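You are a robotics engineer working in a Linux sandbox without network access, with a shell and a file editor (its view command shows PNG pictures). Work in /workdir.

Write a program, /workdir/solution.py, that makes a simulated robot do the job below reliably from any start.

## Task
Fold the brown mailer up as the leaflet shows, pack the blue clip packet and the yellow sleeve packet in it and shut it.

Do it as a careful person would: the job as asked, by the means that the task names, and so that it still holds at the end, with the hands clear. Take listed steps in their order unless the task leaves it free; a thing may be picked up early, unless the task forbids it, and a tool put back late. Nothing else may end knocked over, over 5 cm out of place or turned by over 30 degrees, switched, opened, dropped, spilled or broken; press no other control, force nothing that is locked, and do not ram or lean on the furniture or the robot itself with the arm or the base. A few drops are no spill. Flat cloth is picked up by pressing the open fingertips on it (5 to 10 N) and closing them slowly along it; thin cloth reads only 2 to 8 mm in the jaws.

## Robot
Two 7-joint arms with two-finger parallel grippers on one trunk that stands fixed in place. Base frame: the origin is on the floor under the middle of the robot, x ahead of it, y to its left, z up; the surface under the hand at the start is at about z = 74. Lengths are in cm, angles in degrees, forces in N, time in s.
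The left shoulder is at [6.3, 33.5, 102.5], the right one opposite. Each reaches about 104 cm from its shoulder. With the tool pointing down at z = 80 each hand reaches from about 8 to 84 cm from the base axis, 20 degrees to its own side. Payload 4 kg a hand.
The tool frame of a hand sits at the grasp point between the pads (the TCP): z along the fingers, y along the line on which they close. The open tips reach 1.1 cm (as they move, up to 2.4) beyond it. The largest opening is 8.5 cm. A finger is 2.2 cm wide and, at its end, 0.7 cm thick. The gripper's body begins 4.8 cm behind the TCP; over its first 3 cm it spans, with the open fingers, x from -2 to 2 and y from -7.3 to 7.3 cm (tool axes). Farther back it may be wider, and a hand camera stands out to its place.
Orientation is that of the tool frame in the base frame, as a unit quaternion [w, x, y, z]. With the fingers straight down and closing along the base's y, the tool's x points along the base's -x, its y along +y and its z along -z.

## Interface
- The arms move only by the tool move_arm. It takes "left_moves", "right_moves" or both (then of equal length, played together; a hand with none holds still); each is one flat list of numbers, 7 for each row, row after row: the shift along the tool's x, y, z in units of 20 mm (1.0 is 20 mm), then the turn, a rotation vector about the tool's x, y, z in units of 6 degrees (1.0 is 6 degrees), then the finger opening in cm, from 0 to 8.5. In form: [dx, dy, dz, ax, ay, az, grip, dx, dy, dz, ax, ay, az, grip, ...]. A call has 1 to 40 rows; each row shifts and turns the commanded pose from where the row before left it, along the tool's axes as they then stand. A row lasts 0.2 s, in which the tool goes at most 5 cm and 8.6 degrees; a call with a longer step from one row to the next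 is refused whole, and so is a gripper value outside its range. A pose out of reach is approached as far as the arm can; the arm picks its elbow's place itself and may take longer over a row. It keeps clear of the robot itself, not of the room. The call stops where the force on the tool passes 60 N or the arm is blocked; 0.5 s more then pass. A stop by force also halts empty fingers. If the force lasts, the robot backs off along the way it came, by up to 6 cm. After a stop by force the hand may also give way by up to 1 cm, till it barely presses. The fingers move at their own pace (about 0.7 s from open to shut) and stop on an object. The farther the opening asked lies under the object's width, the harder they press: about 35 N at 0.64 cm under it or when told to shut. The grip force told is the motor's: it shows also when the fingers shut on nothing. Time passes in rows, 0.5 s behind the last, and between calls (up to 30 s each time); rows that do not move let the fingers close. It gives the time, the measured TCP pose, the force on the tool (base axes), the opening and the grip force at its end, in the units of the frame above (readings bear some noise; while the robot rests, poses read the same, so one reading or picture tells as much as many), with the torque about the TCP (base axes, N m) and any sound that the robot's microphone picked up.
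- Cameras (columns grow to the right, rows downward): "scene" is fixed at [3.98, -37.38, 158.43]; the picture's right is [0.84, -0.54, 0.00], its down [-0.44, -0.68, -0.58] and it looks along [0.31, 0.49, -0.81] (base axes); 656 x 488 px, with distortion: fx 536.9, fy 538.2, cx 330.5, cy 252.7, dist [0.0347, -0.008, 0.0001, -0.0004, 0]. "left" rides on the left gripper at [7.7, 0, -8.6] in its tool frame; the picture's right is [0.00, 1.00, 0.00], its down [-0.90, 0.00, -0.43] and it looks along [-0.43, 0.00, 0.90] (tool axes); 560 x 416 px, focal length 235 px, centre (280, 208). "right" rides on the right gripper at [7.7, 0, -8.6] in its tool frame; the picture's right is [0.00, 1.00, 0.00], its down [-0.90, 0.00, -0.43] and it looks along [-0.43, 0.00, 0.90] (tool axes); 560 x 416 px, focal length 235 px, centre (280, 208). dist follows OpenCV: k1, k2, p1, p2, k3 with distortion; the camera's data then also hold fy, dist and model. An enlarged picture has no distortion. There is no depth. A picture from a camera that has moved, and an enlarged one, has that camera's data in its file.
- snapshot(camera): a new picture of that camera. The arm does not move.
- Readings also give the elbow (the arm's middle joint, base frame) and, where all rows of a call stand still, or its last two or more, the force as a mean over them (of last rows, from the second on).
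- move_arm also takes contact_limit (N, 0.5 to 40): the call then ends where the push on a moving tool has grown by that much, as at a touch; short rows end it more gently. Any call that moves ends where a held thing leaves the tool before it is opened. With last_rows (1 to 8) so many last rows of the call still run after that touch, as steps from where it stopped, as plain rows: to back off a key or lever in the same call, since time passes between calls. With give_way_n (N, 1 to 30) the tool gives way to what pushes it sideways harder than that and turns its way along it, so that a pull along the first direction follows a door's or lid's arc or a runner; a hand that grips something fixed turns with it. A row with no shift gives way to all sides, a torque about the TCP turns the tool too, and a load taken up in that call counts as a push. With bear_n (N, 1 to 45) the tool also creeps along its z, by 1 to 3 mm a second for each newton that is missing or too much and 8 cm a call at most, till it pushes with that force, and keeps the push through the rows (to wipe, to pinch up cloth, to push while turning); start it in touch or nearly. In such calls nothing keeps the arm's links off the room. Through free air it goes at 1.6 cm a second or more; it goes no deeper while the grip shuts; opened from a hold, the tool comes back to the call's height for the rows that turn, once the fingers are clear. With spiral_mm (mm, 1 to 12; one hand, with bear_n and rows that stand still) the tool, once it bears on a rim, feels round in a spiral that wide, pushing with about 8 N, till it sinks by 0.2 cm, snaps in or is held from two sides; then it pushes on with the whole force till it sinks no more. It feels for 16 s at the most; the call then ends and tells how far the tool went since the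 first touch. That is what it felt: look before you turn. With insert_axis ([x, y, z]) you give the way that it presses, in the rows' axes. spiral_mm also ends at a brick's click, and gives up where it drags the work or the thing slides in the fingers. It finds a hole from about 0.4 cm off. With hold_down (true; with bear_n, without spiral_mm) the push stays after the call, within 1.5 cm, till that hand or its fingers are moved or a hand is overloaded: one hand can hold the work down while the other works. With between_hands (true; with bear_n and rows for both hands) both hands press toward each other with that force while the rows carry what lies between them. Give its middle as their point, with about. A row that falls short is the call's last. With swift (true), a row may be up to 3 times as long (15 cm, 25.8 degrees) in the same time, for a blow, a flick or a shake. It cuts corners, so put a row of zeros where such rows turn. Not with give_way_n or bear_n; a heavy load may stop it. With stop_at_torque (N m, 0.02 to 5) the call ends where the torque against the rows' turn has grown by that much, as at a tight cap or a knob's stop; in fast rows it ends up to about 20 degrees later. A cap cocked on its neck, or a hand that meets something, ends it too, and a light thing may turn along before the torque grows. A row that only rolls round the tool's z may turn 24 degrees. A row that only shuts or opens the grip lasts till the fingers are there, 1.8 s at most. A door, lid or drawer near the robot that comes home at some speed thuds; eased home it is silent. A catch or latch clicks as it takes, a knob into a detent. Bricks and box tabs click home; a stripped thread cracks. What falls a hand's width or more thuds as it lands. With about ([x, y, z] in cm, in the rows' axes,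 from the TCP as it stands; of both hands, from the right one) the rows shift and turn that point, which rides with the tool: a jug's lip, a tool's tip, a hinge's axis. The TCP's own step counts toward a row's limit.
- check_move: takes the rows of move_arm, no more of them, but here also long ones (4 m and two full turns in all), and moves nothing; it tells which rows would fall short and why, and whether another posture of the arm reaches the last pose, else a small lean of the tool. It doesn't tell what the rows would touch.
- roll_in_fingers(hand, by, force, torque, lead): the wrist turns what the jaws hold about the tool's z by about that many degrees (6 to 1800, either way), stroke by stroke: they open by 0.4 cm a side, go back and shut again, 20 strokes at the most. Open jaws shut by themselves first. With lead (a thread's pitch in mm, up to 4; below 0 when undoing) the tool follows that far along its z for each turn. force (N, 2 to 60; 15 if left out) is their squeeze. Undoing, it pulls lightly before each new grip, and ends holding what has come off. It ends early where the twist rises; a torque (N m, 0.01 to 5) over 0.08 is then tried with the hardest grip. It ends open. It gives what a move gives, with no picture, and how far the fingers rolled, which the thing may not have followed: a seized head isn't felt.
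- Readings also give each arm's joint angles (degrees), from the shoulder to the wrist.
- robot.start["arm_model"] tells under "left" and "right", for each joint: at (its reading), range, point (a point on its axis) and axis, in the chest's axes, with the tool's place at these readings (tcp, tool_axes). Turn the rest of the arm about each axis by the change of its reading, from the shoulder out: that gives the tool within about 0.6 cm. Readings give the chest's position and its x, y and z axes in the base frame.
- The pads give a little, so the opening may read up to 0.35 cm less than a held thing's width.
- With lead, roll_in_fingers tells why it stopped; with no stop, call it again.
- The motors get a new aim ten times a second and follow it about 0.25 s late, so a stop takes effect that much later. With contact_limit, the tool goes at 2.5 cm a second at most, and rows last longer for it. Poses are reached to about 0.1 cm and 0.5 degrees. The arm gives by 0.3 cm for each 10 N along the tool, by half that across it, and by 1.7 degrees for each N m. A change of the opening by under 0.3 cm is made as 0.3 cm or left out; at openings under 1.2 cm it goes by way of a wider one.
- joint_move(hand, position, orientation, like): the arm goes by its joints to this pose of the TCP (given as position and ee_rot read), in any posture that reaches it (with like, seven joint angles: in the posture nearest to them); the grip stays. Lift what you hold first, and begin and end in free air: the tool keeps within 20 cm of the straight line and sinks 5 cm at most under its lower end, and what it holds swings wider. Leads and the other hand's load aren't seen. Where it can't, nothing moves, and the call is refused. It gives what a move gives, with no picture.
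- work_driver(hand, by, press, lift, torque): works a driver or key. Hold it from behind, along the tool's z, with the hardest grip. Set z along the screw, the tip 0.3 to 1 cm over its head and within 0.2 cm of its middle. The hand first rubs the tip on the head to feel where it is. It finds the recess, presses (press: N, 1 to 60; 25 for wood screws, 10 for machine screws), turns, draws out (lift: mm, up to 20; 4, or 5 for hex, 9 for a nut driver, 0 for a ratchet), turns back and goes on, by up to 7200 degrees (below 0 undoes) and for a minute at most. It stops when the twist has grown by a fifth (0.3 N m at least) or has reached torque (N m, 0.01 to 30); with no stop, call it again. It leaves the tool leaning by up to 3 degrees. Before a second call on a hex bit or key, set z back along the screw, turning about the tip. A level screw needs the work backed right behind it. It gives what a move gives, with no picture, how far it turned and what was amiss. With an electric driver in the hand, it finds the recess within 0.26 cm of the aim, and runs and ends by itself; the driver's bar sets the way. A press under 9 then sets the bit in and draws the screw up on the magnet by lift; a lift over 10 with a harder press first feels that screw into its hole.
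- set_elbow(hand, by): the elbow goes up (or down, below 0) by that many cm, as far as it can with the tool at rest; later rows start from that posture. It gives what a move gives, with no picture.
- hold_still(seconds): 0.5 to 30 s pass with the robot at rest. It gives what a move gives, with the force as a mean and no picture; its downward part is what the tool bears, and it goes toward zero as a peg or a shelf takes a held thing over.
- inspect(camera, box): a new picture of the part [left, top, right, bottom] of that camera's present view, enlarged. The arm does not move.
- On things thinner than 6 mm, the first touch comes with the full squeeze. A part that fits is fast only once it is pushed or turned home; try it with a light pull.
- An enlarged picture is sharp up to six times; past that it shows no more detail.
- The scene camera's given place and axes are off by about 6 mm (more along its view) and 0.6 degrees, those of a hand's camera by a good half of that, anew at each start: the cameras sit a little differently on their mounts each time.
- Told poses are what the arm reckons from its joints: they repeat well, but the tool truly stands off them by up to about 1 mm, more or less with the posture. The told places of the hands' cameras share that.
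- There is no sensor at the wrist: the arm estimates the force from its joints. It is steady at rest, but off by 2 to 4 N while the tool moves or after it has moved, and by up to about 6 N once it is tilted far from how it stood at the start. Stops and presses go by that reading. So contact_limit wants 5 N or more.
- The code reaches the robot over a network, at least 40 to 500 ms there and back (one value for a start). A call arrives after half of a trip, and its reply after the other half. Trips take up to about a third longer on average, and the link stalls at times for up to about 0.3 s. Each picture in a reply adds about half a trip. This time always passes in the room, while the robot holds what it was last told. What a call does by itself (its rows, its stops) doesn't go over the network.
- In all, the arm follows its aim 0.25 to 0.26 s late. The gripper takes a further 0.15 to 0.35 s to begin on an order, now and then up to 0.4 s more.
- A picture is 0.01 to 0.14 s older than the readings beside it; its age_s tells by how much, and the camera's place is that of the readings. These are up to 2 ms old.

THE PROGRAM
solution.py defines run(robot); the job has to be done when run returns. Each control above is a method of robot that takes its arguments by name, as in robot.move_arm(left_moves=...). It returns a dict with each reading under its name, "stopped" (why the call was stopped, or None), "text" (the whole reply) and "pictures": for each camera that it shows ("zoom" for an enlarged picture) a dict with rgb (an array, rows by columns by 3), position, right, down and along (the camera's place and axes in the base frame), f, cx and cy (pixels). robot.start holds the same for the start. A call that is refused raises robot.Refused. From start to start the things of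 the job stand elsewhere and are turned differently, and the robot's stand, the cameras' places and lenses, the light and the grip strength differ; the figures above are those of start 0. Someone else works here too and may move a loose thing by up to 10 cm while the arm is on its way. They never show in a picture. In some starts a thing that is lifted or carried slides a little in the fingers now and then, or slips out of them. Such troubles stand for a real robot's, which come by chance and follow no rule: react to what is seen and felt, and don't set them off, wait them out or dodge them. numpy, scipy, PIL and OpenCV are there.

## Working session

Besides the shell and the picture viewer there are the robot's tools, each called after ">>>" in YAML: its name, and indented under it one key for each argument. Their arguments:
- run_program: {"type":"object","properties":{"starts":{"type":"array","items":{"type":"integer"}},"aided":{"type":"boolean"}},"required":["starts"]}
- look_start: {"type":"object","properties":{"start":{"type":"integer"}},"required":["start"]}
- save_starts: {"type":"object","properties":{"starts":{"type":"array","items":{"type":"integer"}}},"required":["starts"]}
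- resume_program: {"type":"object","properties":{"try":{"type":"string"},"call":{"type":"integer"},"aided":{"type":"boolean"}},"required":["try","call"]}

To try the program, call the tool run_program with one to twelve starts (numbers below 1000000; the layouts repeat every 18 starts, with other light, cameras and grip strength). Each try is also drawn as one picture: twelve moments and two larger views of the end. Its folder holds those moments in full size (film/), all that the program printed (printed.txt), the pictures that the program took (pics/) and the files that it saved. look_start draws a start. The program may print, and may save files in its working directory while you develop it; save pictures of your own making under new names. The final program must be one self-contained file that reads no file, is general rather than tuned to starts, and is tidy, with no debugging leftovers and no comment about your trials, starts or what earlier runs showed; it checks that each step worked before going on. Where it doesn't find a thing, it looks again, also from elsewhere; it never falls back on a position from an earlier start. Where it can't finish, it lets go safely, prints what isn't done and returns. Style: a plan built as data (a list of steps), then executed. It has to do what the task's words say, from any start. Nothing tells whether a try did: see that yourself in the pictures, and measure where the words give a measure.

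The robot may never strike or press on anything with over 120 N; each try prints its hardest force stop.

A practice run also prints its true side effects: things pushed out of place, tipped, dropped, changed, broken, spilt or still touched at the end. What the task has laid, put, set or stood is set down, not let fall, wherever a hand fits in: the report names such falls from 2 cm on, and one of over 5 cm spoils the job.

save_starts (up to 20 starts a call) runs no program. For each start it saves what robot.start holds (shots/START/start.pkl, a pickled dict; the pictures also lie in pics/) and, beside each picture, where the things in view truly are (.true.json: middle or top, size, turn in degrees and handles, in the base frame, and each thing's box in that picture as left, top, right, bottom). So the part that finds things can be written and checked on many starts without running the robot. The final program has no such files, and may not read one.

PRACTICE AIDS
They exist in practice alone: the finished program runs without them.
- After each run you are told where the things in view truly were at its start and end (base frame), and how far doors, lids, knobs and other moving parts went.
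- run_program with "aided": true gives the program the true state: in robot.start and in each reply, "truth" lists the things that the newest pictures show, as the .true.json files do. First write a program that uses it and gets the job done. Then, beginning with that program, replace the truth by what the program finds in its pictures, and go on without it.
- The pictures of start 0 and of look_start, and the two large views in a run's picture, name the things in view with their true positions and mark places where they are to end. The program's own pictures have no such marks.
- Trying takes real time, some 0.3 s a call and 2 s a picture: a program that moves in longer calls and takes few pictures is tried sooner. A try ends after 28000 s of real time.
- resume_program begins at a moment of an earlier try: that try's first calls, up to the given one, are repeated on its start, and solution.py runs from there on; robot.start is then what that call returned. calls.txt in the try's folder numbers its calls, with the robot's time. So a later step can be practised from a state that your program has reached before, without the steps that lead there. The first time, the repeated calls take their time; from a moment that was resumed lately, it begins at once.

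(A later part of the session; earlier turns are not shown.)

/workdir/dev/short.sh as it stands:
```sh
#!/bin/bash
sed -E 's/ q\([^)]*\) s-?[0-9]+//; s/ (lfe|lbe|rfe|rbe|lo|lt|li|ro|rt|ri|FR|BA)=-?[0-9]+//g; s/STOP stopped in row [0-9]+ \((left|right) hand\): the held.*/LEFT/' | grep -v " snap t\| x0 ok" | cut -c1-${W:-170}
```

```bash
cd /workdir; ls runs | tail -8; cat runs/073*/log.txt | dev/short.sh | tail -120
```

```text
066_start64
067_start64
068_start64
069_start64
070_start64
071_start64
072_start64
073_start64
388 move t830 r15 (-43.23,-16.91,22.88) F(-2,-1,1) w8.5/0 M(0.1,-0.1)y0 LI=52 FL=54 lw=99 rw=100 b(-0.6,3.3,1.1)y0t0 y(0.2,-3.9,1.1)y1t0
~ blue None true [51.0, 27.2, 75.1] 59.0 t0
390 move t832 r2 (-45.64,-17.51,22.84) F(-1,-0,1) w8.5/0 M(0.1,-0.1)y0 LI=52 FL=54 lw=99 rw=100 b(-0.6,3.3,1.1)y0t0 y(0.2,-3.9,1.1)y1t0
~ blue None true [51.0, 27.2, 75.1] 59.0 t0
392 move t834 r6 (-35.08,-30.97,22.88) F(-0,-1,1) w8.5/0 M(0.1,-0.1)y0 LI=52 FL=54 lw=99 rw=100 b(-0.6,3.3,1.1)y0t0 y(0.2,-3.9,1.1)y1t0
~ blue None true [51.0, 27.2, 75.1] 59.0 t0
394 move t837 r8 (-57.68,-12.91,21.92) F(0,-3,0) w8.5/0 M(0.1,-0.1)y0 LI=52 FL=54 lw=99 rw=100 b(-0.6,3.3,1.1)y0t0 y(0.2,-3.9,1.1)y1t0
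~ blue None true [51.0, 27.2, 75.1] 59.0 t0
396 move t840 r9 (-27.01,-9.65,22.95) F(0,-1,0) w8.5/0 M(0.1,-0.1)y0 LI=52 FL=54 lw=99 rw=100 b(-0.6,3.3,1.1)y0t0 y(0.2,-3.9,1.1)y1t0
~ blue (53.9,31.5,52.7,74.3) true [51.0, 27.2, 75.1] 59.0 t0
398 move t843 r10 (-3.21,0.00,11.38) F(0,-1,1) w7.8/0 M(0.2,0.1)y-1 LI=57 FL=54 lw=99 rw=100 b(-0.4,3.4,1.1)y0t0 y(0.3,-3.8,1.1)y0t0 NOTE right hand out of reach, approac
! Could not put the blue packet straight this time: the right hand stopped: it fell short
399 move t845 l4 (9.72,13.24,25.61) F(-1,-1,0) w8.5/0 M(0.2,0.1)y-1 LI=57 FL=54 lw=99 rw=100 b(-0.4,3.4,1.1)y0t0 y(0.3,-3.8,1.1)y0t0
400 move t846 r3 (-3.23,-0.03,11.71) F(1,-1,1) w8.5/0 M(0.2,0.1)y-1 LI=55 FL=54 lw=99 rw=100 b(-0.4,3.4,1.1)y0t0 y(0.3,-3.8,1.1)y0t0
401 move t848 r6 (-3.44,-0.04,13.62) F(-0,-1,0) w8.5/0 M(0.2,0.1)y-1 LI=52 FL=54 lw=99 rw=100 b(-0.4,3.4,1.1)y0t0 y(0.3,-3.8,1.1)y0t0 NOTE right hand out of reach, approa
! While drawing back: the right hand stopped: it fell short
402 move t849 r3 (-3.45,-0.05,13.63) F(-0,-1,0) w8.5/0 M(0.2,0.1)y-1 LI=52 FL=54 lw=99 rw=100 b(-0.4,3.4,1.1)y0t0 y(0.3,-3.8,1.1)y0t0
403 move t850 r6 (-3.72,0.02,15.60) F(0,-1,1) w8.5/0 M(0.2,0.1)y-1 LI=52 FL=54 lw=99 rw=100 b(-0.4,3.4,1.1)y0t0 y(0.3,-3.8,1.1)y0t0 NOTE right hand out of reach, approach
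! While drawing back: the right hand stopped: it fell short
404 move t853 r7 (-10.20,-14.20,26.84) F(-0,-4,-2) w8.5/0 M(0.2,0.1)y-1 LI=52 FL=54 lw=99 rw=100 b(-0.4,3.4,1.1)y0t0 y(0.3,-3.8,1.1)y0t0
! @406 track True 1.3s d(0.1,0.1,-0.5) q0.99 err(-0.11,0.04,-0.18)
# try 2 put the blue packet straight at (54.1,26.1,58.2) LI=52 FL=53 lw=101 rw=100
407 move t857 r9 (-1.94,-4.30,15.67) F(0,-2,-0) w7.9/0 M(0.1,-0.0)y-0 LI=52 FL=54 lw=99 rw=100 b(-0.5,3.3,1.1)y1t0 y(0.2,-3.8,1.1)y1t0 NOTE right hand out of reach, appro
! Could not put the blue packet straight this time: the right hand stopped: it fell short
408 move t859 r3 (-1.98,-4.38,15.89) F(0,-2,-0) w8.5/0 M(0.1,-0.0)y-0 LI=52 FL=54 lw=99 rw=100 b(-0.5,3.3,1.1)y1t0 y(0.2,-3.8,1.1)y1t0
409 move t861 r6 (-2.74,-5.01,18.70) F(-0,-2,-1) w8.5/0 M(0.1,-0.0)y-0 LI=52 FL=54 lw=99 rw=100 b(-0.5,3.3,1.1)y1t0 y(0.2,-3.8,1.1)y1t0 NOTE right hand out of reach, appr
! While drawing back: the right hand stopped: it fell short
410 move t862 r3 (-2.74,-4.99,18.68) F(-0,-2,-1) w8.5/0 M(0.1,-0.0)y-0 LI=52 FL=54 lw=99 rw=100 b(-0.5,3.3,1.1)y1t0 y(0.2,-3.8,1.1)y1t0
411 move t863 r6 (-3.06,-5.23,20.02) F(1,-4,-1) w8.5/0 M(0.1,-0.0)y-0 LI=52 FL=54 lw=99 rw=100 b(-0.5,3.3,1.1)y1t0 y(0.2,-3.8,1.1)y1t0 NOTE right hand out of reach, appro
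! While drawing back: the right hand stopped: it fell short
412 move t865 r5 (-10.21,-14.22,26.79) F(-1,-4,-1) w8.5/0 M(0.1,-0.0)y-0 LI=52 FL=54 lw=99 rw=100 b(-0.5,3.3,1.1)y1t0 y(0.2,-3.8,1.1)y1t0
413 move t866 l2 (9.61,13.44,25.61) F(-1,-2,0) w8.5/0 M(0.1,-0.0)y-0 LI=52 FL=54 lw=99 rw=100 b(-0.5,3.3,1.1)y1t0 y(0.2,-3.8,1.1)y1t0
! @415 track True 1.3s d(-0.0,0.0,-0.0) q0.99 err(-0.15,0.05,-0.20)
= + put the blue packet straight @385 x2 FAILED t866 (54.1,26.1,58.2) LI=53 FL=53 lw=100 rw=99
# try 1 put the yellow packet straight at (54.1,26.1,58.2) LI=53 FL=53 lw=100 rw=99
416 move t872 r17 (-43.55,-7.21,8.70) F(-0,-1,1) w7.3/0 M(0.2,-0.0)y-0 LI=52 FL=54 lw=99 rw=100 b(-0.5,3.3,1.1)y1t0 y(0.3,-3.8,1.1)y1t0
~ yellow None true [57.5, 24.3, 75.1] 59.0 t0
418 move t877 r15 (-45.14,-8.60,22.90) F(-0,-1,1) w8.5/0 M(0.2,-0.0)y-0 LI=52 FL=54 lw=99 rw=100 b(-0.5,3.3,1.1)y1t0 y(0.3,-3.8,1.1)y1t0
~ yellow (58.9,30.9,100.2,74.3) true [57.5, 24.3, 75.1] 59.0 t0
420 move t882 r14 (-3.58,-2.75,10.49) F(-2,-1,-0) w7.5/0 M(2.2,0.5)y7 LI=63 FL=54 lw=99 rw=100 b(1.1,3.9,1.1)y8t0 y(2.6,-3.2,1.1)y8t0 NOTE right hand out of reach, approa
! Could not put the yellow packet straight this time: the right hand stopped: it fell short
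421 move t883 r3 (-3.59,-2.75,10.90) F(-2,-1,-0) w8.5/0 M(2.2,0.5)y7 LI=60 FL=54 lw=99 rw=100 b(1.1,3.9,1.1)y8t0 y(2.6,-3.2,1.1)y8t0
422 move t885 r6 (-3.83,-2.68,12.82) F(-1,-1,-0) w8.5/0 M(2.2,0.5)y7 LI=52 FL=54 lw=99 rw=100 b(1.1,3.9,1.1)y8t0 y(2.6,-3.2,1.1)y8t0 NOTE right hand out of reach, approac
! While drawing back: the right hand stopped: it fell short
423 move t886 r3 (-3.84,-2.68,12.78) F(-1,-2,-0) w8.5/0 M(2.2,0.5)y7 LI=52 FL=54 lw=99 rw=100 b(1.1,3.9,1.1)y8t0 y(2.6,-3.2,1.1)y8t0
424 move t888 r6 (-4.08,-2.58,14.79) F(-1,-2,-1) w8.5/0 M(2.2,0.5)y7 LI=52 FL=54 lw=99 rw=100 b(1.1,3.9,1.1)y8t0 y(2.6,-3.2,1.1)y8t0 NOTE right hand out of reach, approac
! While drawing back: the right hand stopped: it fell short
425 move t891 r12 (-10.20,-14.20,26.73) F(-2,-4,-2) w8.5/0 M(2.2,0.5)y7 LI=52 FL=54 lw=99 rw=100 b(1.1,3.9,1.1)y8t0 y(2.6,-3.2,1.1)y8t0
426 join t895 r0 (-10.18,-14.16,26.81) F(0,-4,-2) w8.5/0
427 move t896 l2 (9.55,13.44,25.63) F(-1,-1,1) w8.5/0 M(2.2,0.5)y7 LI=52 FL=54 lw=99 rw=100 b(1.1,3.9,1.1)y8t0 y(2.6,-3.2,1.1)y8t0
! @429 track True 1.9s d(2.1,0.6,6.9) q0.98 err(-0.11,0.08,-0.14) rw=-12
# try 2 put the yellow packet straight at (54.7,28.2,65.1) LI=52 FL=53 lw=99 rw=87
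430 move t902 r14 (-1.24,-5.83,13.44) F(-1,-2,-0) w7.4/0 M(0.1,-0.1)y-0 LI=52 FL=54 lw=99 rw=100 b(-0.5,3.4,1.1)y1t0 y(0.1,-3.8,1.1)y1t0 NOTE right hand out of reach, app
! Could not put the yellow packet straight this time: the right hand stopped: it fell short
431 move t904 r3 (-1.34,-5.84,13.82) F(-1,-2,-0) w8.5/0 M(0.1,-0.1)y-0 LI=52 FL=54 lw=99 rw=100 b(-0.5,3.4,1.1)y1t0 y(0.1,-3.8,1.1)y1t0
432 move t906 r6 (-3.36,-5.72,21.56) F(-0,-1,0) w8.5/0 M(0.1,-0.1)y-0 LI=52 FL=54 lw=99 rw=100 b(-0.5,3.4,1.1)y1t0 y(0.1,-3.8,1.1)y1t0 NOTE right hand out of reach, appro
433 move t909 r10 (-11.83,-12.89,26.80) F(-2,-3,-2) w8.5/0 M(0.1,-0.1)y-0 LI=52 FL=54 lw=99 rw=100 b(-0.5,3.4,1.1)y1t0 y(0.1,-3.8,1.1)y1t0
434 move t910 l2 (11.15,12.09,25.54) F(-1,-1,0) w8.5/0 M(0.1,-0.1)y-0 LI=52 FL=54 lw=99 rw=100 b(-0.5,3.4,1.1)y1t0 y(0.1,-3.8,1.1)y1t0
! @436 track True 1.7s d(-0.0,-0.0,0.0) q0.98 err(-0.13,0.07,-0.11) rw=-11
= + put the yellow packet straight @415 x2 FAILED t910 (54.7,28.1,65.1) LI=53 FL=53 lw=97 rw=88
# try 1 make room for the lid at (54.7,28.1,65.1) LI=53 FL=53 lw=97 rw=88
437 move t916 r7 (-6.01,-3.88,12.91) F(-0,-1,1) w4.6/0 M(0.1,-0.0)y-0 LI=52 FL=54 lw=99 rw=100 NOTE right hand out of reach, approached as far as the arm can: row 7 (row 
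! @438 check True 0.1s d(-0.0,0.0,-0.0) q0.98 err(-0.17,0.08,-0.15) rw=-11
439 move t920 r8 (-5.37,-3.73,3.95) F(-0,-1,1) w0.0/32 M(3.4,0.5)y7 LI=75 FL=62 lw=99 rw=100
! @440 check False 0.1s d(0.0,0.0,0.0) q0.35 err(-3.45,-0.07,-7.06) LI=-22 FL=-9 rw=-11
! Could not make room for the lid this time: the mailer is not where it was
441 move t922 l2 (11.15,12.15,25.61) F(-0,-2,0) w8.5/0 Hr(-3.73,3.95)1 M(3.4,0.5)y7 LI=75 FL=62 lw=99 rw=100
442 move t924 r10 (-6.27,-3.80,14.66) F(-1,-1,0) w0.0/31 M(3.5,0.5)y7 LI=52 FL=54 lw=99 rw=100 NOTE right hand out of reach, approached as far as the arm can: row 6 (row 
! While drawing back: the right hand stopped: it fell short
443 move t925 r6 (-6.57,-3.84,16.69) F(-1,-1,-0) w0.0/32 M(3.5,0.5)y7 LI=52 FL=54 lw=99 rw=100 NOTE right hand out of reach, approached as far as the arm can: row 2 (row 
! While drawing back: the right hand stopped: it fell short
444 move t928 r7 (-11.83,-12.87,26.79) F(-1,-3,-1) w8.5/0 M(3.5,0.5)y7 LI=52 FL=54 lw=99 rw=100
! @446 track True 0.3s d(3.3,0.6,6.9) q0.98 err(-0.19,0.05,-0.36) rw=-12
# try 2 make room for the lid at (55.6,31.3,72.0) LI=53 FL=53 lw=98 rw=87
447 move t932 r7 (-8.27,-5.23,15.55) F(-2,-2,-0) w5.1/0 M(0.2,-0.1)y0 LI=52 FL=54 lw=99 rw=100 NOTE right hand out of reach, approached as far as the arm can: row 6 (row 
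! Could not make room for the lid this time: the right hand stopped: it fell short
448 move t934 r3 (-8.34,-5.25,15.90) F(-2,-2,-0) w6.7/0 M(0.2,-0.1)y0 LI=52 FL=54 lw=99 rw=100
449 move t935 r6 (-9.06,-5.27,18.80) F(-1,-2,-2) w6.7/0 M(0.2,-0.1)y0 LI=52 FL=54 lw=99 rw=100 NOTE right hand out of reach, approached as far as the arm can: row 2 (row 
! While drawing back: the right hand stopped: it fell short
450 move t937 r3 (-9.14,-5.30,19.25) F(-1,-2,-2) w8.1/0 M(0.2,-0.1)y0 LI=52 FL=54 lw=99 rw=100
451 move t938 r6 (-9.72,-5.37,21.18) F(-0,-2,-1) w8.1/0 M(0.2,-0.1)y0 LI=52 FL=54 lw=99 rw=100 NOTE right hand out of reach, approached as far as the arm can: row 2 (row 
! While drawing back: the right hand stopped: it fell short
452 move t941 r6 (-16.01,-8.43,27.57) F(-3,-3,-0) w8.4/0 M(0.2,-0.1)y0 LI=52 FL=54 lw=99 rw=100
453 move t942 l2 (12.56,10.83,25.63) F(-0,-1,1) w8.5/0 M(0.2,-0.1)y0 LI=52 FL=54 lw=99 rw=100
! @455 track True 0.1s d(0.0,-0.0,-0.1) q0.98 err(-0.16,0.05,-0.46) rw=-12
= + make room for the lid @436 x2 FAILED t942 (55.6,31.3,71.9) LI=53 FL=53 lw=98 rw=87
# try 1 fold the right wing at (55.6,31.3,71.9) LI=53 FL=53 lw=98 rw=87
456 move t948 l21 (0.02,8.78,7.74) F(-1,1,1) w7.1/0 M(0.2,-0.1)y0 LI=52 FL=54 lw=99 rw=100
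! @457 check True 0.0s d(0.2,0.0,0.3) q0.99 err(0.05,0.09,-0.13) rw=-14
458 move t949 l1 (0.02,8.97,6.44) F(-1,-1,-0) w7.1/0 M(-0.0,-0.1)y-0 LI=52 FL=54 lw=99 rw=100
459 move t951 l3 (0.03,8.85,5.99) F(-3,8,34) w7.0/22 M(-0.0,-0.1)y-0 LI=51 FL=54 lw=102 rw=100
! @460 check True 0.0s d(0.1,-0.3,-0.2) q1.00 err(0.07,-0.06,-0.08) rw=-15
461 move t957 Hl(9.01,5.87)33 r14 (-11.34,-11.17,24.82) F(-2,-3,-2) w6.4/0 M(-0.1,0.1)y0 LI=51 FL=54 lw=99 rw=100 NOTE right hand out of reach, approached as far as the a
! Could not fold the right wing this time: the right hand stopped: it fell short
462 move t960 Hl(9.00,5.85)33 r5 (-15.96,-8.43,27.63) F(-1,-3,-1) w8.5/0 M(-0.0,-0.0)y0 LI=51 FL=54 lw=99 rw=100
463 move t966 l3 (0.03,9.08,5.57) F(-3,-0,19) w8.8/4 M(-0.0,-0.0)y0 LI=51 FL=54 lw=99 rw=100
464 move t967 l9 (-0.06,10.46,8.56) F(-0,-1,1) w8.5/0 M(-0.0,-0.0)y0 LI=51 FL=54 lw=99 rw=100 LEFT
465 move t969 l8 (-0.02,12.09,22.06) F(-0,-0,-0) w8.5/0 M(-0.0,-0.0)y0 LI=51 FL=54 lw=99 rw=100
466 move t974 l19 (12.48,10.68,25.60) F(-1,-2,-0) w8.5/0 M(-0.0,-0.0)y0 LI=51 FL=54 lw=99 rw=100
467 join t977 l0 (12.55,10.69,25.59) F(-1,-1,1) w8.5/0
~ @469 track True 1.8s d(-0.2,0.1,-0.3) q0.98 err(-0.10,0.05,-0.35) 
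= + fold the right wing @436 x1 ok t977 (55.8,31.4,71.6) LI=52 FL=53 lw=98 rw=99
# try 2 shut the lid at (55.8,31.4,71.6) LI=52 FL=53 lw=98 rw=99
470 move t984 l21 (-0.06,8.84,7.75) F(-1,-1,-0) w7.1/0 M(0.1,-0.1)y0 LI=51 FL=54 lw=99 rw=100
~ @471 check True 0.0s d(0.1,-0.2,0.3) q0.99 err(0.04,-0.11,-0.09) 
472 move t985 l1 (0.05,8.99,6.51) F(-1,0,-0) w7.1/0 M(-0.0,0.1)y0 LI=54 FL=54 lw=99 rw=100
473 move t987 l3 (0.09,8.88,6.08) F(-2,8,29) w7.3/14 M(-0.0,0.1)y0 LI=65 FL=54 lw=99 rw=100
! @474 check True 0.1s d(0.0,-0.0,-0.0) q0.98 err(0.05,-0.14,-0.05) LI=-16
475 move t990 Hl(8.87,6.02)33 r13 (-8.91,-9.44,26.96) F(-1,-4,-1) w6.6/0 M(-0.0,0.1)y0 LI=68 FL=54 lw=99 rw=100 NOTE right hand out of reach, approached as far as the arm
! Could not shut the lid this time: the right hand stopped: it fell short
476 move t993 Hl(8.88,6.00)34 r3 (-15.94,-8.51,27.60) F(-1,-4,-2) w8.5/0 M(-0.0,0.1)y0 LI=68 FL=54 lw=98 rw=100
477 move t999 l3 (0.17,8.88,5.70) F(-1,1,21) w8.8/5 M(0.0,0.0)y0 LI=55 FL=54 lw=99 rw=100
478 move t1000 l9 (-0.01,10.27,8.72) F(1,-2,-0) w8.5/0 M(0.0,0.0)y0 LI=52 FL=54 lw=99 rw=100 LEFT
479 move t1002 l8 (0.07,12.01,21.99) F(-0,-1,1) w8.5/0 M(0.0,0.0)y0 LI=52 FL=54 lw=99 rw=100
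480 move t1007 l19 (12.50,10.75,25.63) F(-1,-1,0) w8.5/0 M(0.0,0.0)y0 LI=52 FL=54 lw=99 rw=100
~ @482 track True 2.5s d(-0.1,0.1,-0.5) q0.97 err(-0.08,0.05,-0.27) 
= 15 shut the lid @318 x2 FAILED t1007 (55.9,31.4,71.4) LI=53 FL=52 lw=101 rw=100
483 move t1012 r2 (-15.91,-8.53,27.64) F(-3,-5,-2) w8.5/0 M(0.2,-0.1)y1 LI=52 FL=54 lw=99 rw=100
484 move t1013 l2 (12.42,10.92,25.63) F(0,-2,-0) w8.5/0 M(0.2,-0.1)y1 LI=52 FL=54 lw=99 rw=100
! Not done: shut the lid; press the lid home
```

```bash
cd /workdir; cp -r src tmp/src_073; wc -l src/*; cat src/7_steps.py
```

```text
  151 src/1_geometry.py
   90 src/2_card.py
  149 src/3_hands.py
   96 src/4a_views.py
  205 src/4b_fit.py
  168 src/4c_eyes.py
   94 src/5_place.py
  157 src/6_job.py
  611 src/7_steps.py
  125 src/8_plan.py
 1846 total


# ---------------------------------------------------------------------------------------------------
# The steps

def find_blank(job):
    job.find_mailer()
    job.look({})
    job.site.include(job.mailer)
    job.achieved.add('blank')


def find_board(job):
    def packets_in(view):
        places = {colour: packet_in(view, colour, job.support) for colour in PACKETS}
        return {colour: place for colour, place in places.items() if place}

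    for view in job.survey(packets_in(job.eyes.view('scene')).values()):
        seen = packets_in(view)
        job.packets.update(seen)
        for packet in seen.values():
            job.site.board = job.site.board or board_in(view, packet, job.mailer)
        if job.site.board and len(job.packets) == len(PACKETS):
            job.achieved.add('board')
            break
    job.rest(job.right)


def slide_blank(job, room):
    """Drags the flat blank by two fingertips. They slip a little, so the hand goes and turns farther."""
    hand, mailer = job.right, job.mailer
    job.site.include(mailer)
    route = job.site.route(room, mailer, job.site.best_place(room, mailer))
    pose = Pose((0, -17.8, CARD), aim(Z, Y), 6.8)
    hand.go(pose.raised(7))
    job.confirm(job.left)
    hand.go(pose.raised(0.3))
    hand.press(-Z, 12, 2)
    job.confirm(job.left)
    held, lag = hand.pose, np.clip(0.7 * (route[-1].yaw - mailer.yaw), -30, 30)
    path = [frame.pose_to_base(Pose(held.tip, rot(Z, lag * (i + 1) / len(route)) @ pose.axes, pose.grip))
            for i, frame in enumerate(route)]
    hand.go(*path, path[-1].moved(*0.8 * unit(path[-1].tip - path[-2].tip)), frame=BASE, step=1.2, turn=4, bear_n=12)
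    mailer.put_at(route[-1])
    hand.go(hand.pose.raised(8))
    job.rest(hand, job.left)


def calibrate(job):
    """Shows each camera the flat blank from several sides, which tells how it sits on its hand."""
    views = []
    for hand, tour in ((job.left, [((7, 14, 32), Y)]), (job.left, [((9, 4, 33), -Y)]),
                       (job.right, [((3, -6, 32), Y), ((8, -14, 32), X), ((3, -10, 32), Y)])):
        try:
            for eye, to_camera in tour:
                hand.go(viewpoint(np.array(eye, float), (7, 0, 0), to_camera), wait=1)
                views.append(job.eyes.view_of_mailer(hand.name))
        except Mishap as mishap:
            print(f'A view is left out: {mishap}')
        job.rest(hand)
    if job.eyes.calibrate(views):
        job.achieved.add('cameras')


def raise_front(job):
    """A crease springs back by nearly half, so the wall is folded almost flat onto the base.

    The lid has no edge to be lifted by. With the back wall pinned, the front edge therefore first takes the
    base up, which leaves the lid standing off the table once the base is flat again.
    """
    hand, holder, mailer = job.right, job.left, job.mailer
    tilt = next((t for t in (45, 40, 35, 30)
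                 if not strain('right', mailer.to_base([-8.5, 0, 2.6] + 33.4 * lean(180, t)))), 28)

    def behind(angle):
        axes = aim(lean(180, min(tilt, np.interp(angle, (90, 150), (42, 28)))), -X)
        return touching(*outside('front', {'front': angle}, -10, 0), axes).opened(6)

    def under_base(angle):
        point = 5.16 * X + 14.2 * slope(180 - angle)
        return touching(point, slope(270 - angle), aim(lean(180, tilt), -X)).opened(6)

    def get_behind():
        hand.go(aside)
        if mailer.angles['front'] < 40:
            pry(hand, np.array([-11.05, 0, 0]), -X, -1, aim(Z, -X), 6, 1.1, 1.3, (2.6, 2.6), tilt=tilt)
        else:
            hand.go(behind(35).raised(10), behind(35))

    aside = Pose((-13, -16, 16), aim(lean(-120, 15), -X), 6)
    on_base = (2.9, 0, aim(lean(0, 5), X), 33)
    if mailer.angles['back'] < 25:
        pin(job, holder, 8.3, 0, aim(lean(0, 14), X), 30)
        get_behind()
        hand.go(*map(under_base, range(15, 95, 11)), step=2, wait=3)
        hand.go(*map(under_base, range(80, 10, -15)), behind(35), step=2.5)
        holder.go(holder.pose.raised(4.5))
        holder.settle()
        bear_on(holder, *on_base, height=4.5)
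    else:
        pin(job, holder, *on_base)
        get_behind()
    hand.go(*map(behind, (60, 75, 90, 105, 120, 135, 145, 155)), step=1.5)
    hand.press(slope(-70), 26, 14)
    hand.go(*map(behind, (150, 140, 120, 100, 80, 70)), behind(70).moved(-4, 0, 8), step=1.5)
    hand.settle()
    hand.go(aside)
    job.rest(hand)
    unpin(job, holder)


def raise_back(job):
    """Gets under the lid from the side, walks down to the back wall and folds that almost flat."""
    hand, mailer = job.left, job.mailer
    low, middle, high = aim([0.41, 0.8, 0.45], slope(140)), aim([0.45, 0.65, 0.62], Z), aim([0.42, 0.35, 0.83], X)

    def behind(back, lid, u, v):
        axes = (blend(low, middle, np.clip((back - 60) / 20, 0, 1)) if back < 80
                else blend(middle, high, min(1, (back - 80) / 25)))
        return touching(*outside('lid' if u > 11.06 else 'back', {'back': back, 'lid': lid}, u, v), axes)

    pin(job, job.right, -2.3, 0, aim(lean(180, 14), -X), 35, swerve=1.2)
    under = behind(min(50, mailer.angles['back'] - 12), min(0, mailer.angles['lid'] + 10), 15.5, 5.8)
    hand.go(under.moved(2, 11, 12), under.moved(2, 11, 1), under)
    hand.go(behind(60, 6, 15.5, 5.8), behind(80, 5, 15, 5.2), behind(95, 0, 14.5, 4.2), behind(105, -3, 12.5, 3.2),
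            step=2)
    hand.go(*[behind(angle, 0, 9.4, v) for angle, v in ((110, 3), (120, 2), (135, 1), (150, 1))], step=1.5)
    hand.press(slope(-110), 34, 28)
    last = behind(110, 0, 9.4, 1)
    hand.go(behind(140, 0, 9.4, 1), behind(120, 0, 9.4, 1), last.moved(4, 0, 5), last.moved(8, 5, 13),
            last.moved(8, 17, 14), step=1.5)
    hand.settle()
    job.rest(hand)
    unpin(job, job.right, swerve=1.2)


def move_mailer(job, room):
    """Slides the mailer along by its front wall."""
    hand, mailer = job.right, job.mailer
    route = job.site.route(room, mailer, job.site.best_place(room, mailer))
    pose = Pose((-5.16 - 3.5 * cos(mailer.angles['front']), -3, 2.6), aim(Z, Y), 4.5)
    hand.go(pose.raised(9))
    job.confirm(job.left)
    hand.go(pose, pose.opened(0), wait=2)
    job.confirm(job.left)
    hand.go(*[frame.pose_to_base(pose.opened(0)) for frame in route], frame=BASE, step=1.5, turn=3, wait=1)
    mailer.put_at(route[-1])
    hand.go(pose, pose, pose, pose.raised(9))
    job.rest(hand, job.left)


EAR_IN = 80


def fold_ear(job, hand, end):
    """Folds the ear at the front (-1) or back (+1) flat against its wall."""
    side = hand.sign

    def axes_at(angle):
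        return aim(lean(side * (90 + end * np.interp(angle, (0, 90, 165), (-5, 0, 15))), 58), Z)

    def behind(angle):
        along = np.array([-end * sin(angle), side * cos(angle), 0])
        normal = np.array([end * cos(angle), side * sin(angle), 0])
        return touching(np.array([end * 5.16, side * 8.48, 1.6]) + 3.6 * along + normal * CARD / 2, normal,
                        axes_at(angle))

    beside = Pose((end * 11, side * 10.6, 1.7), axes_at(0))
    hand.go(beside.moved(0, side * 7, 6), beside.moved(0, side * 5, 1.5), beside)
    hand.go(*map(behind, (*range(0, 172, 15), 172)), step=1.2, wait=2)
    job.link.call('hold_still', seconds=5)
    hand.go(*map(behind, (150, 130, 110, 90, 75)), behind(75).moved(0, side * 6, 5), step=1.5)


def pin_side(job, hand):
    pin(job, hand, 0, hand.sign * 15.5, aim(Z, hand.sign * X), 30)


def fold_ears(job, side):
    hand = job.hands[side]
    pin_side(job, job.other(hand))
    hand.go(Pose((0, hand.sign * 20, 12), aim(lean(hand.sign * 90, 58), Z)))
    for end, wall in ((1, 'back'), (-1, 'front')):
        if job.mailer.angles[f'{side} {wall} ear'] < EAR_IN:
            fold_ear(job, hand, end)
    job.rest(hand)
    unpin(job, job.other(hand))


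def right_walls(job):
    """Pushes a wall that leans outward against its stop, so that it springs back to the top of its range."""
    hand = job.left
    pin(job, job.right, -0.5, 0, aim(lean(180, 4), -X), 26)
    hand.go(Pose((0, 20, 12), aim(lean(90, 58), Z)))
    for end in (-1, 1):
        axes = aim(lean(90 - end * 5, 64), Z)

        def behind(angle, v):
            return touching(np.array([end * (5.3 + 3.2 * cos(angle)), v, 3.2]), end * X, axes)

        hand.go(behind(45, 17).raised(6), behind(45, 11).raised(0.5), behind(45, 6.8))
        hand.go(behind(97, 6.8), step=0.5, wait=2)
        hand.go(behind(50, 6.8), behind(50, 11).raised(0.5), behind(50, 17).raised(7), step=2)
    job.rest(hand)
    unpin(job, job.right)


def roll_side(job, side):
    """Raises an outer wall, rolls the inner wall over the ears and presses its tab into the slot."""
    hand = job.hands[side]
    holder, sign = job.other(hand), hand.sign

    def on_inner(outer, top, both, depth):
        angles = {f'{side} outer': outer, f'{side} top': top, f'{side} inner': both - top}
        return outside(f'{side} inner', angles, 0, sign * (15.41 + depth))

    def astride(tilt):
        return rot(Y, -8 if sign > 0 else 0) @ aim(lean(sign * 90, tilt), sign * X)

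    def over(top, both, depth, tilt, grip=None):
        """One finger is on the inner wall; the other one keeps the outer wall upright."""
        point, normal = on_inner(90, top, both, depth)
        return touching(point, normal, astride(tilt), grip or (9.0 - sign * point[1]) / cos(tilt), finger=1)

    pin(job, holder, 0, -sign * 4.5, aim(lean(-sign * 90, 10), lean(90 - 20 * (sign > 0), 90)), 35, grip=0)
    outer, top, inner = job.mailer.side_angles(side)
    if top + inner > 55:
        pushing = [touching(*outside(f'{side} outer', {f'{side} outer': angle}, 0, sign * 13.3), astride(45), OPEN,
                            finger=-1) for angle in (max(30, outer - 12), 60, 75, 90)]
        hand.go(pushing[0].backed(9), pushing[0])
        hand.go(*pushing[1:], over(55, 90, 3.9, 20, 5.2), step=1)
    else:
        lifting = aim(lean(sign * 90, 45), Y)
        path = [touching(*on_inner(angle, 8, 15, 3.9), lifting).opened(5 if angle < 60 else 0)
                for angle in (25, 40, 55, 70, 85)]
        hand.go(Pose((0, sign * 23, 12), aim(Z, Y), 5))
        if outer + top + inner < 35:
            pry(hand, np.array([0, sign * 21.12, 0]), sign * Y, sign, aim(Z, Y), 5, 1.1, 1.4, (2.4, 2.6), tilt=40)
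        else:
            hand.go(path[0].backed(8), path[0].moved(0, sign * 2, -1))
        hand.go(*path, touching(*on_inner(90, 10, 20, 3.9), astride(45)), step=2)
        hand.go(over(24, 40, 3.9, 38, 2.5), over(40, 65, 3.9, 28, 5.2), over(55, 90, 3.9, 20, 5.2), step=1.5)
    for stage in ((65, 110, 3.7, 16), (80, 118, 2.2, 16), (94, 122, 1.0, 16), (92, 140, 1.8, 12),
                  (90, 148, 3.3, 5), (90, 152, 5, 0), (88, 162, 5, 0), (78, 170, 5, 0), (70, 178, 5, 0)):
        hand.go(over(*stage), step=0.5, wait=1)
    squeeze = hand.pose
    for _ in range(3):
        hand.go(squeeze.opened(0.6), wait=3)
        home = hand.reading('grip_width') < 1.2
        hand.go(squeeze.opened(1.3), wait=3)
        if home:
            break
    hand.go(squeeze.opened(3), wait=3)
    on_top = Pose((0, sign * 8.4, 6.5), astride(0))
    hand.go(squeeze.opened(3).raised(7), on_top.raised(2), wait=2)
    hand.settle()
    hand.go(on_top)
    hand.press(-Z, 30, 5)
    hand.go(hand.pose.raised(5), hand.pose.moved(0, sign * 10, 9))
    hand.settle()
    job.rest(hand)
    unpin(job, holder)


def grasp_right_wall(job):
    pose = Pose((-1.55, -8.5, 2.8), aim(lean(180, 10), -X), 4.5)
    job.right.go(pose.backed(9.5))
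    job.confirm(job.left)
    job.right.go(pose)
    job.right.go(pose.opened(0), wait=2)
    job.confirm(job.left)


def release_right_wall(job):
    pose = job.right.pose.opened(4.5)
    job.right.go(pose, pose, pose, pose.backed(9))
    job.rest(job.right)


def pin_left_wall(job):
    """Bears on the top of the left wall, which keeps the hand clear of the lid."""
    pose = placing(-X * FINGER_WIDTH / 2, np.array([0, 7.85, 6.55]), aim(lean(90, 16), Y), 7)
    job.left.go(pose.moved(0, 2, 7), pose.raised(1.5), wait=1)
    job.left.settle()
    job.confirm(job.right)
    job.left.go(pose.raised(0.2))
    job.left.press(-Z, 35, 2, hold_down=True)
    if job.left.pose.tip[2] < 5.2:
        raise Mishap('the left hand has missed the wall')
    job.confirm(job.right)


def fold_wing(job, side):
    """One finger sweeps the wing round; both then squeeze it against the lid."""
    hand, mailer = job.hands[side], job.mailer
    sign = hand.sign
    if side == 'left':
        grasp_right_wall(job)
    else:
        pin_left_wall(job)
    hinge, rest = mailer.lid_hinge, mailer.lid_slope

    def jaws(swing, out, front, rear):
        """`front` and `rear` are how far the fingers stand before the lid, which has swung along."""
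        lid = rest + swing
        grip = max(0, front - FINGER_END - rear)
        tip = hinge + 3.6 * slope(lid) + (front - FINGER_END - grip / 2) * slope(lid + 90) + sign * (7.7 + out) * Y
        return Pose(tip, aim(sign * Y * cos(16) + slope(lid) * sin(16), slope(lid)), grip)

    behind = jaws(0, 3, -1.3, 0)
    hand.go(Pose((6, sign * 22, 15), aim(lean(sign * 90, 60), slope(rest))), behind.backed(6), behind, wait=1)
    hand.settle()
    hand.go(*[jaws(swing, 3.3 * cos(wing) + 0.4 * sin(wing), 3.3 * sin(wing) - 0.14, -1.8 - swing * 0.06)
              for wing, swing in ((0, 0), (15, 8), (30, 14), (45, 18), (60, 18), (75, 14))],
            jaws(8, 0.3, 3.4, -2.2), jaws(0, -1.4, 3.4, -1.5), jaws(0, -3.1, 3.2, -1), jaws(0, -3.2, 1.5, -0.15),
            step=0.6, turn=3, wait=2)
    job.link.call('hold_still', seconds=6)
    hand.go(jaws(0, -3.1, 3.2, -1), jaws(0, -1.4, 4.2, -1.5), jaws(0, 0.3, 4.4, -1.5), jaws(0, 2.8, 4.4, -1.5),
            jaws(0, 9, 4.4, -1.5).raised(3), step=1)
    job.rest(hand)
    if side == 'left':
        release_right_wall(job)
    else:
        unpin(job, job.left)


def fold_flap(job):
    """Pinches the flap from the side and rolls the wrist."""
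    hand, mailer = job.right, job.mailer
    pin_left_wall(job)
    hinge, lid, now = mailer.lid_hinge, mailer.lid_slope, mailer.angles['flap']

    def on_flap(angle, out, grip):
        along = slope(lid + angle)
        return Pose(hinge + 9.96 * slope(lid) + 3 * along - out * Y, aim(along * sin(14) - Y * cos(14), along), grip)

    hand.go(Pose((6, -22, 20), aim(lean(-90, 60), slope(lid)), 4), on_flap(now, 15, 4), on_flap(now, 4.2, 4), wait=1)
    hand.settle()
    hand.go(on_flap(now, 4.2, 0), wait=2)
    hand.go(*[on_flap(angle, 4.2, 0) for angle in (30, 60, 85, 106) if angle > now], wait=2)
    hand.go(on_flap(85, 4.2, 0), on_flap(62, 4.2, 0))
    hand.go(*[on_flap(62, 4.2, 3.5)] * 3, on_flap(62, 16, 3.5))
    job.rest(hand)
    unpin(job, job.left)


SLOTS = {'blue': 3.1, 'yellow': -3.45}
TIPS_ABOVE_SUPPORT = 0.35


def seek_packet(job, colour, likely):
    for view in job.survey([likely]):
        packet = packet_in(view, colour, job.support)
        if packet:
            return packet
    raise Mishap(f'the {colour} packet is nowhere to be seen')


def nudge(job, colour, goal, roll=0):
    """Slides a packet to a goal by the fingertips on its top."""
    hand, packet = job.right, job.packets[colour]
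    on_top = Pose((0, 0, PACKETS[colour].height), rot(X, roll) @ aim(Z, X), 1.2 if roll else 2)
    hand.go(on_top.raised(6), frame=packet)
    hand.go(on_top.raised(0.4), frame=packet, step=2, contact_limit=10)
    hand.press(-Z, 8, 7)
    hand.go(goal.pose_to_base(packet.pose_from_base(hand.target)), frame=BASE, step=0.6, turn=4, bear_n=8)
    hand.go(hand.pose.raised(6))
    job.packets[colour] = goal


def crowding(job, view, colour):
    """How far a packet has to go sideways before the fingers fit on both sides of it."""
    packet, size = job.packets[colour], PACKETS[colour]
    others = [(view.on_level(coloured(view, other), packet.z + size.height), 2.1) for other in PACKETS if other != colour]
    others.append((job.mailer.to_base(rim([rectangle(5.3, 8.9)])), 5.0))
    if packet.z == TABLE:
        others.append((job.site.board.to_base(rim([rectangle(BOARD.length / 2, BOARD.width / 2)])), 2.1))
    shifts = [0.0]
    for points, room in others:
        shifts += [-np.sign(v) * max(0, size.width / 2 + room - abs(v)) for u, v, _ in packet.from_base(points)
                   if abs(u) < 2.2]
    return max(shifts, key=abs)


def grasp_packet(job, colour):
    """Takes a packet across its width, once a look from just above has shown that it lies there, and free."""
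    hand, size = job.right, PACKETS[colour]
    grasp = Pose((0, 0, TIPS_ABOVE_SUPPORT), aim(Z, X), size.width + 2.6)
    for _ in range(8):
        before = job.packets[colour]
        before.yaw = 150 + wrapped(before.yaw - 150, 180)
        hand.go(grasp.raised(7), frame=before, wait=1)
        hand.settle()
        view = job.eyes.view('right')
        packet = job.packets[colour] = packet_in(view, colour, job.support) or seek_packet(job, colour, before)
        packet.yaw = before.yaw + wrapped(packet.yaw - before.yaw, 180)
        if packet.distance(before) < 1.5 and abs(packet.yaw - before.yaw) < 8:
            shift = crowding(job, view, colour)
            if not shift:
                break
            nudge(job, colour, Frame(*packet.to_base([0, shift + np.sign(shift), 0])[:2], packet.yaw, packet.z))
    else:
        raise Mishap(f'the {colour} packet cannot be got at')
    if hand.go(grasp.raised(3), grasp.raised(0.3), frame=packet, step=2, contact_limit=10):
        raise Mishap(f'something is in the way of the {colour} packet')
    held = grasp.opened(size.width - 0.6)
    hand.go(grasp, held, frame=packet, wait=4)
    if abs(hand.reading('grip_width') - size.width) > 0.5:
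        raise Mishap(f'the {colour} packet is not in the fingers')
    return packet.pose_to_base(held)


def set_down(hand, pose):
    """Lowers a held packet to where it should meet its support, and lets go if it does meet it there."""
    hand.go(pose.backed(0.9), step=1.5, contact_limit=10, carrying=True)
    if hand.pose.tip[2] > pose.tip[2] + 1.4:
        raise Mishap('the packet met something on its way down')
    hand.go(pose.raised(-0.8), step=0.4, contact_limit=6, carrying=True)
    loose = hand.pose.opened(hand.reading('grip_width') + 0.85)
    hand.go(loose, wait=3)
    hand.go(loose.backed(3), loose.backed(9))


def holding(u, v, height, grip, roll=0):
    """The pose that holds a packet lengthwise in the mailer with its underside at a height."""
    return Pose((u, v, height + TIPS_ABOVE_SUPPORT), rot(X, roll) @ aim(Z, -X), grip)


def in_slot(colour, grip):
    """The pose that sets a packet down in its half of the tray, with the hand leaning off the wall."""
    return holding(0.15, SLOTS[colour], CARD + 0.5, grip, 11 * np.sign(SLOTS[colour]))


def carry_in(job, colour, from_outside):
    """Brings a packet in over the right wall and sets it in its half of the tray.

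    If that cannot be done, the packet is put back where it was taken.
    """
    def carry(*poses):
        hand.go(*poses, step=2.5, carrying=True)
        way.extend(poses)

    hand, mailer, way = job.right, job.mailer, []
    taken = grasp_packet(job, colour)
    beside, over = holding(-2.2, -14, 7.6, taken.grip), holding(0, min(0, SLOTS[colour] + 1.4), 7.6, taken.grip)
    try:
        hand.go(hand.pose.raised(2.6), step=1.5, carrying=True)
        if from_outside:
            carry(beside.moved(0, -1, -3.6), beside)
            job.confirm(job.left)
            carry(beside.moved(0, 10, 0), over)
        else:
            carry(over)
        slide = slide_of(job.eyes.view('right'), colour, hand.measured().tip - TIPS_ABOVE_SUPPORT * Z, mailer.axes)
        if slide is None or np.any(abs(slide) > [2.3, 1.8, 18]):
            raise Mishap(f'the {colour} packet has shifted in the fingers')
        job.confirm(job.left)
        down = in_slot(colour, taken.grip).moved(-slide[0], 0, 0)
        carry(down.backed(7))
        set_down(hand, down)
    except Slip:
        job.packets[colour] = Frame(*hand.target.tip[:2], job.packets[colour].yaw)
        raise
    except Mishap:
        taken = mailer.pose_from_base(taken)
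        carry(*way[::-1], taken.raised(5))
        set_down(hand, taken)
        raise


def arrange(job, colour, v, leeway):
    """Slides a packet across the tray, with the other hand holding the mailer, until it is seen near a place."""
    hand, mailer = job.right, job.mailer
    for _ in range(4):
        hand.go(holding(-1, 0, 16, OPEN), holding(0, 0, 8, OPEN), wait=1)
        packet = packet_in(job.eyes.view('right'), colour, job.support)
        if packet is None:
            raise Mishap(f'the {colour} packet cannot be made out in the tray')
        packet.yaw = mailer.yaw + 180 + wrapped(packet.yaw - mailer.yaw, 180)
        job.packets[colour], now = packet, mailer.from_base(packet.origin)[1]
        if abs(now - v) < leeway:
            return
        goal = mailer.to_base([0.15, v + 0.3 * np.sign(v - now), CARD])
        job.rest(hand)
        pin_left_wall(job)
        hand.go(holding(-1, 0, 16, 2))
        nudge(job, colour, Frame(*goal[:2], mailer.yaw + 180, goal[2]), -10 * np.sign(v or now))
        job.rest(hand)
        unpin(job, job.left)
    raise Mishap(f'the {colour} packet does not slide into place')


def reseat(job, colour):
    """Lifts a packet out of its half of the tray, where the fingers just fit, and sets it in again squarely."""
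    hand, width = job.right, PACKETS[colour].width
    (u, v, _), down = job.mailer.from_base(job.packets[colour].origin), in_slot(colour, width - 0.6)
    around = Pose((u, v, down.tip[2] - 0.2), down.axes, width + 1.1)
    hand.go(around.backed(7), wait=3)
    if hand.go(around.raised(1.6), around, step=1.5, contact_limit=8):
        raise Mishap(f'the fingers do not fit round the {colour} packet')
    hand.go(around.opened(down.grip), wait=4)
    hand.go(down.backed(7.5), step=1.5, wait=2, carrying=True)
    set_down(hand, down)


def pack(job, colour):
    """A packet that lies amiss in the tray is taken up again: from its middle, unless the other one is there."""
    job.achieved.discard(colour)
    others = job.achieved & set(PACKETS)
    if job.eyes.in_tray(colour) is None:
        carry_in(job, colour, from_outside=True)
    elif others:
        job.achieved.add(colour)
        for each in (*others, colour):
            arrange(job, each, 1.12 * SLOTS[each], leeway=0.4)
        reseat(job, colour)
    else:
        arrange(job, colour, 0, leeway=1.2)
        carry_in(job, colour, from_outside=False)
    job.achieved.add(colour)
    job.rest(job.right)


def over_lid(angle, aside=3):
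    """The axes of the right hand as it works on the lid, with its wrist toward an angle from u."""
    return aim(slope(angle) * cos(aside) - Y * sin(aside), Y)


def open_lid(job):
    """Swings a lid that stands half shut back by the edge of its flap."""
    hand, mailer = job.right, job.mailer
    pin_left_wall(job)

    def before_flap(lid, flap):
        edge, rise = mailer.lid_hinge + 9.96 * slope(lid) + 5.2 * slope(lid + flap), min(90, lid + flap)
        return Pose(edge - 2 * slope(rise) + 1.1 * slope(rise + 90), over_lid(100, 18))

    arc = [before_flap(*stage) for stage in np.linspace((mailer.lid_slope, mailer.angles['flap']), (10, 32), 14)]
    start = arc[0].moved(-1.4, 0, 0)
    hand.go(Pose((-6, -12, 26), start.axes), start.raised(8), start, wait=1)
    hand.settle()
    hand.go(*arc, step=1.5, wait=10)
    hand.go(*arc[:5:-1], arc[6].raised(5), arc[6].moved(0, -12, 7), step=1.5)
    job.rest(hand)
    unpin(job, job.left)


def on_lid(mailer, lid, along, tool, grip):
    point = mailer.lid_hinge - 0.5 * Y + along * slope(lid) + 0.2 * slope(lid - 90)
    return placing(Y * grip / 2, point, over_lid(tool), grip)


def press_lid(job):
    hand = job.right
    hand.go(on_lid(job.mailer, 172, 6.5, 90, OPEN), step=1, turn=5)
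    hand.go(on_lid(job.mailer, 184, 6.5, 86, OPEN), step=1, turn=5)
    job.link.call('hold_still', seconds=10)
    hand.go(hand.pose.raised(1), step=0.5)
    hand.go(hand.pose.raised(7), hand.pose.moved(0, -14, 11))
    job.rest(hand)
    unpin(job, job.left)


def shut(job):
    """Swings the lid over by its flap, tucks the flap in behind the front wall and presses the lid home."""
    hand, mailer = job.right, job.mailer
    pin_left_wall(job)
    hinge = mailer.lid_hinge - 0.5 * Y

    def on_flap(lid, flap):
        normal = slope(lid + flap - 90)
        return hinge + 9.96 * slope(lid) + 3.25 * slope(lid + flap) + normal * CARD / 2, normal

    def pushing(lid, flap, aside):
        return touching(*on_flap(lid, flap), over_lid(100, aside), 4.6, finger=-1)

    def spanning(lid, flap, tool):
        """One fingertip bends the flap while the other one rests on the lid."""
        point, normal = on_flap(lid, flap)[0], slope(lid - 90)
        grip = (0.2 - (point - hinge) @ normal) / (slope(tool - 90) @ normal)
        return placing(-Y * grip / 2, point, over_lid(tool), grip)

    def advance(poses, **pace):
        try:
            hand.go(*poses, **pace)
            if hand.reading('force')[2] > 17:
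                raise Mishap('the lid has caught on a wall')
        except Mishap:
            hand.go(*way[::-1], step=1.5, turn=5)
            raise
        way.extend(poses)

    lid, flap, way = mailer.lid_slope, mailer.angles['flap'], []
    behind = pushing(lid, flap, 20).moved(*1.5 * on_flap(lid, flap)[1])
    advance([Pose((5, -12, 26), behind.axes, behind.grip), behind.raised(5), behind], wait=1)
    hand.settle()
    advance([pushing(*stage) for stage in ((60, 62, 20), (80, 70, 18), (100, 72, 15), (118, 74, 10), (130, 82, 5))
             if stage[0] > lid], step=1, turn=5)
    advance([spanning(133, 100, 101)], step=0.7, turn=4, wait=1)
    hand.settle()
    for stage in ((133, 120, 104), (142, 120, 108), (149, 119, 112), (157, 112, 113)):
        advance([spanning(*stage)], step=0.7, turn=4)
    hand.go(on_lid(mailer, 158, 5.8, 108, 6), step=1, turn=5)
    hand.go(on_lid(mailer, 163, 6.2, 97, 8), step=1, turn=5)
    press_lid(job)


def press_home(job):
    pin_left_wall(job)
    job.right.go(on_lid(job.mailer, 172, 6.5, 90, OPEN).raised(8))
    press_lid(job)
```

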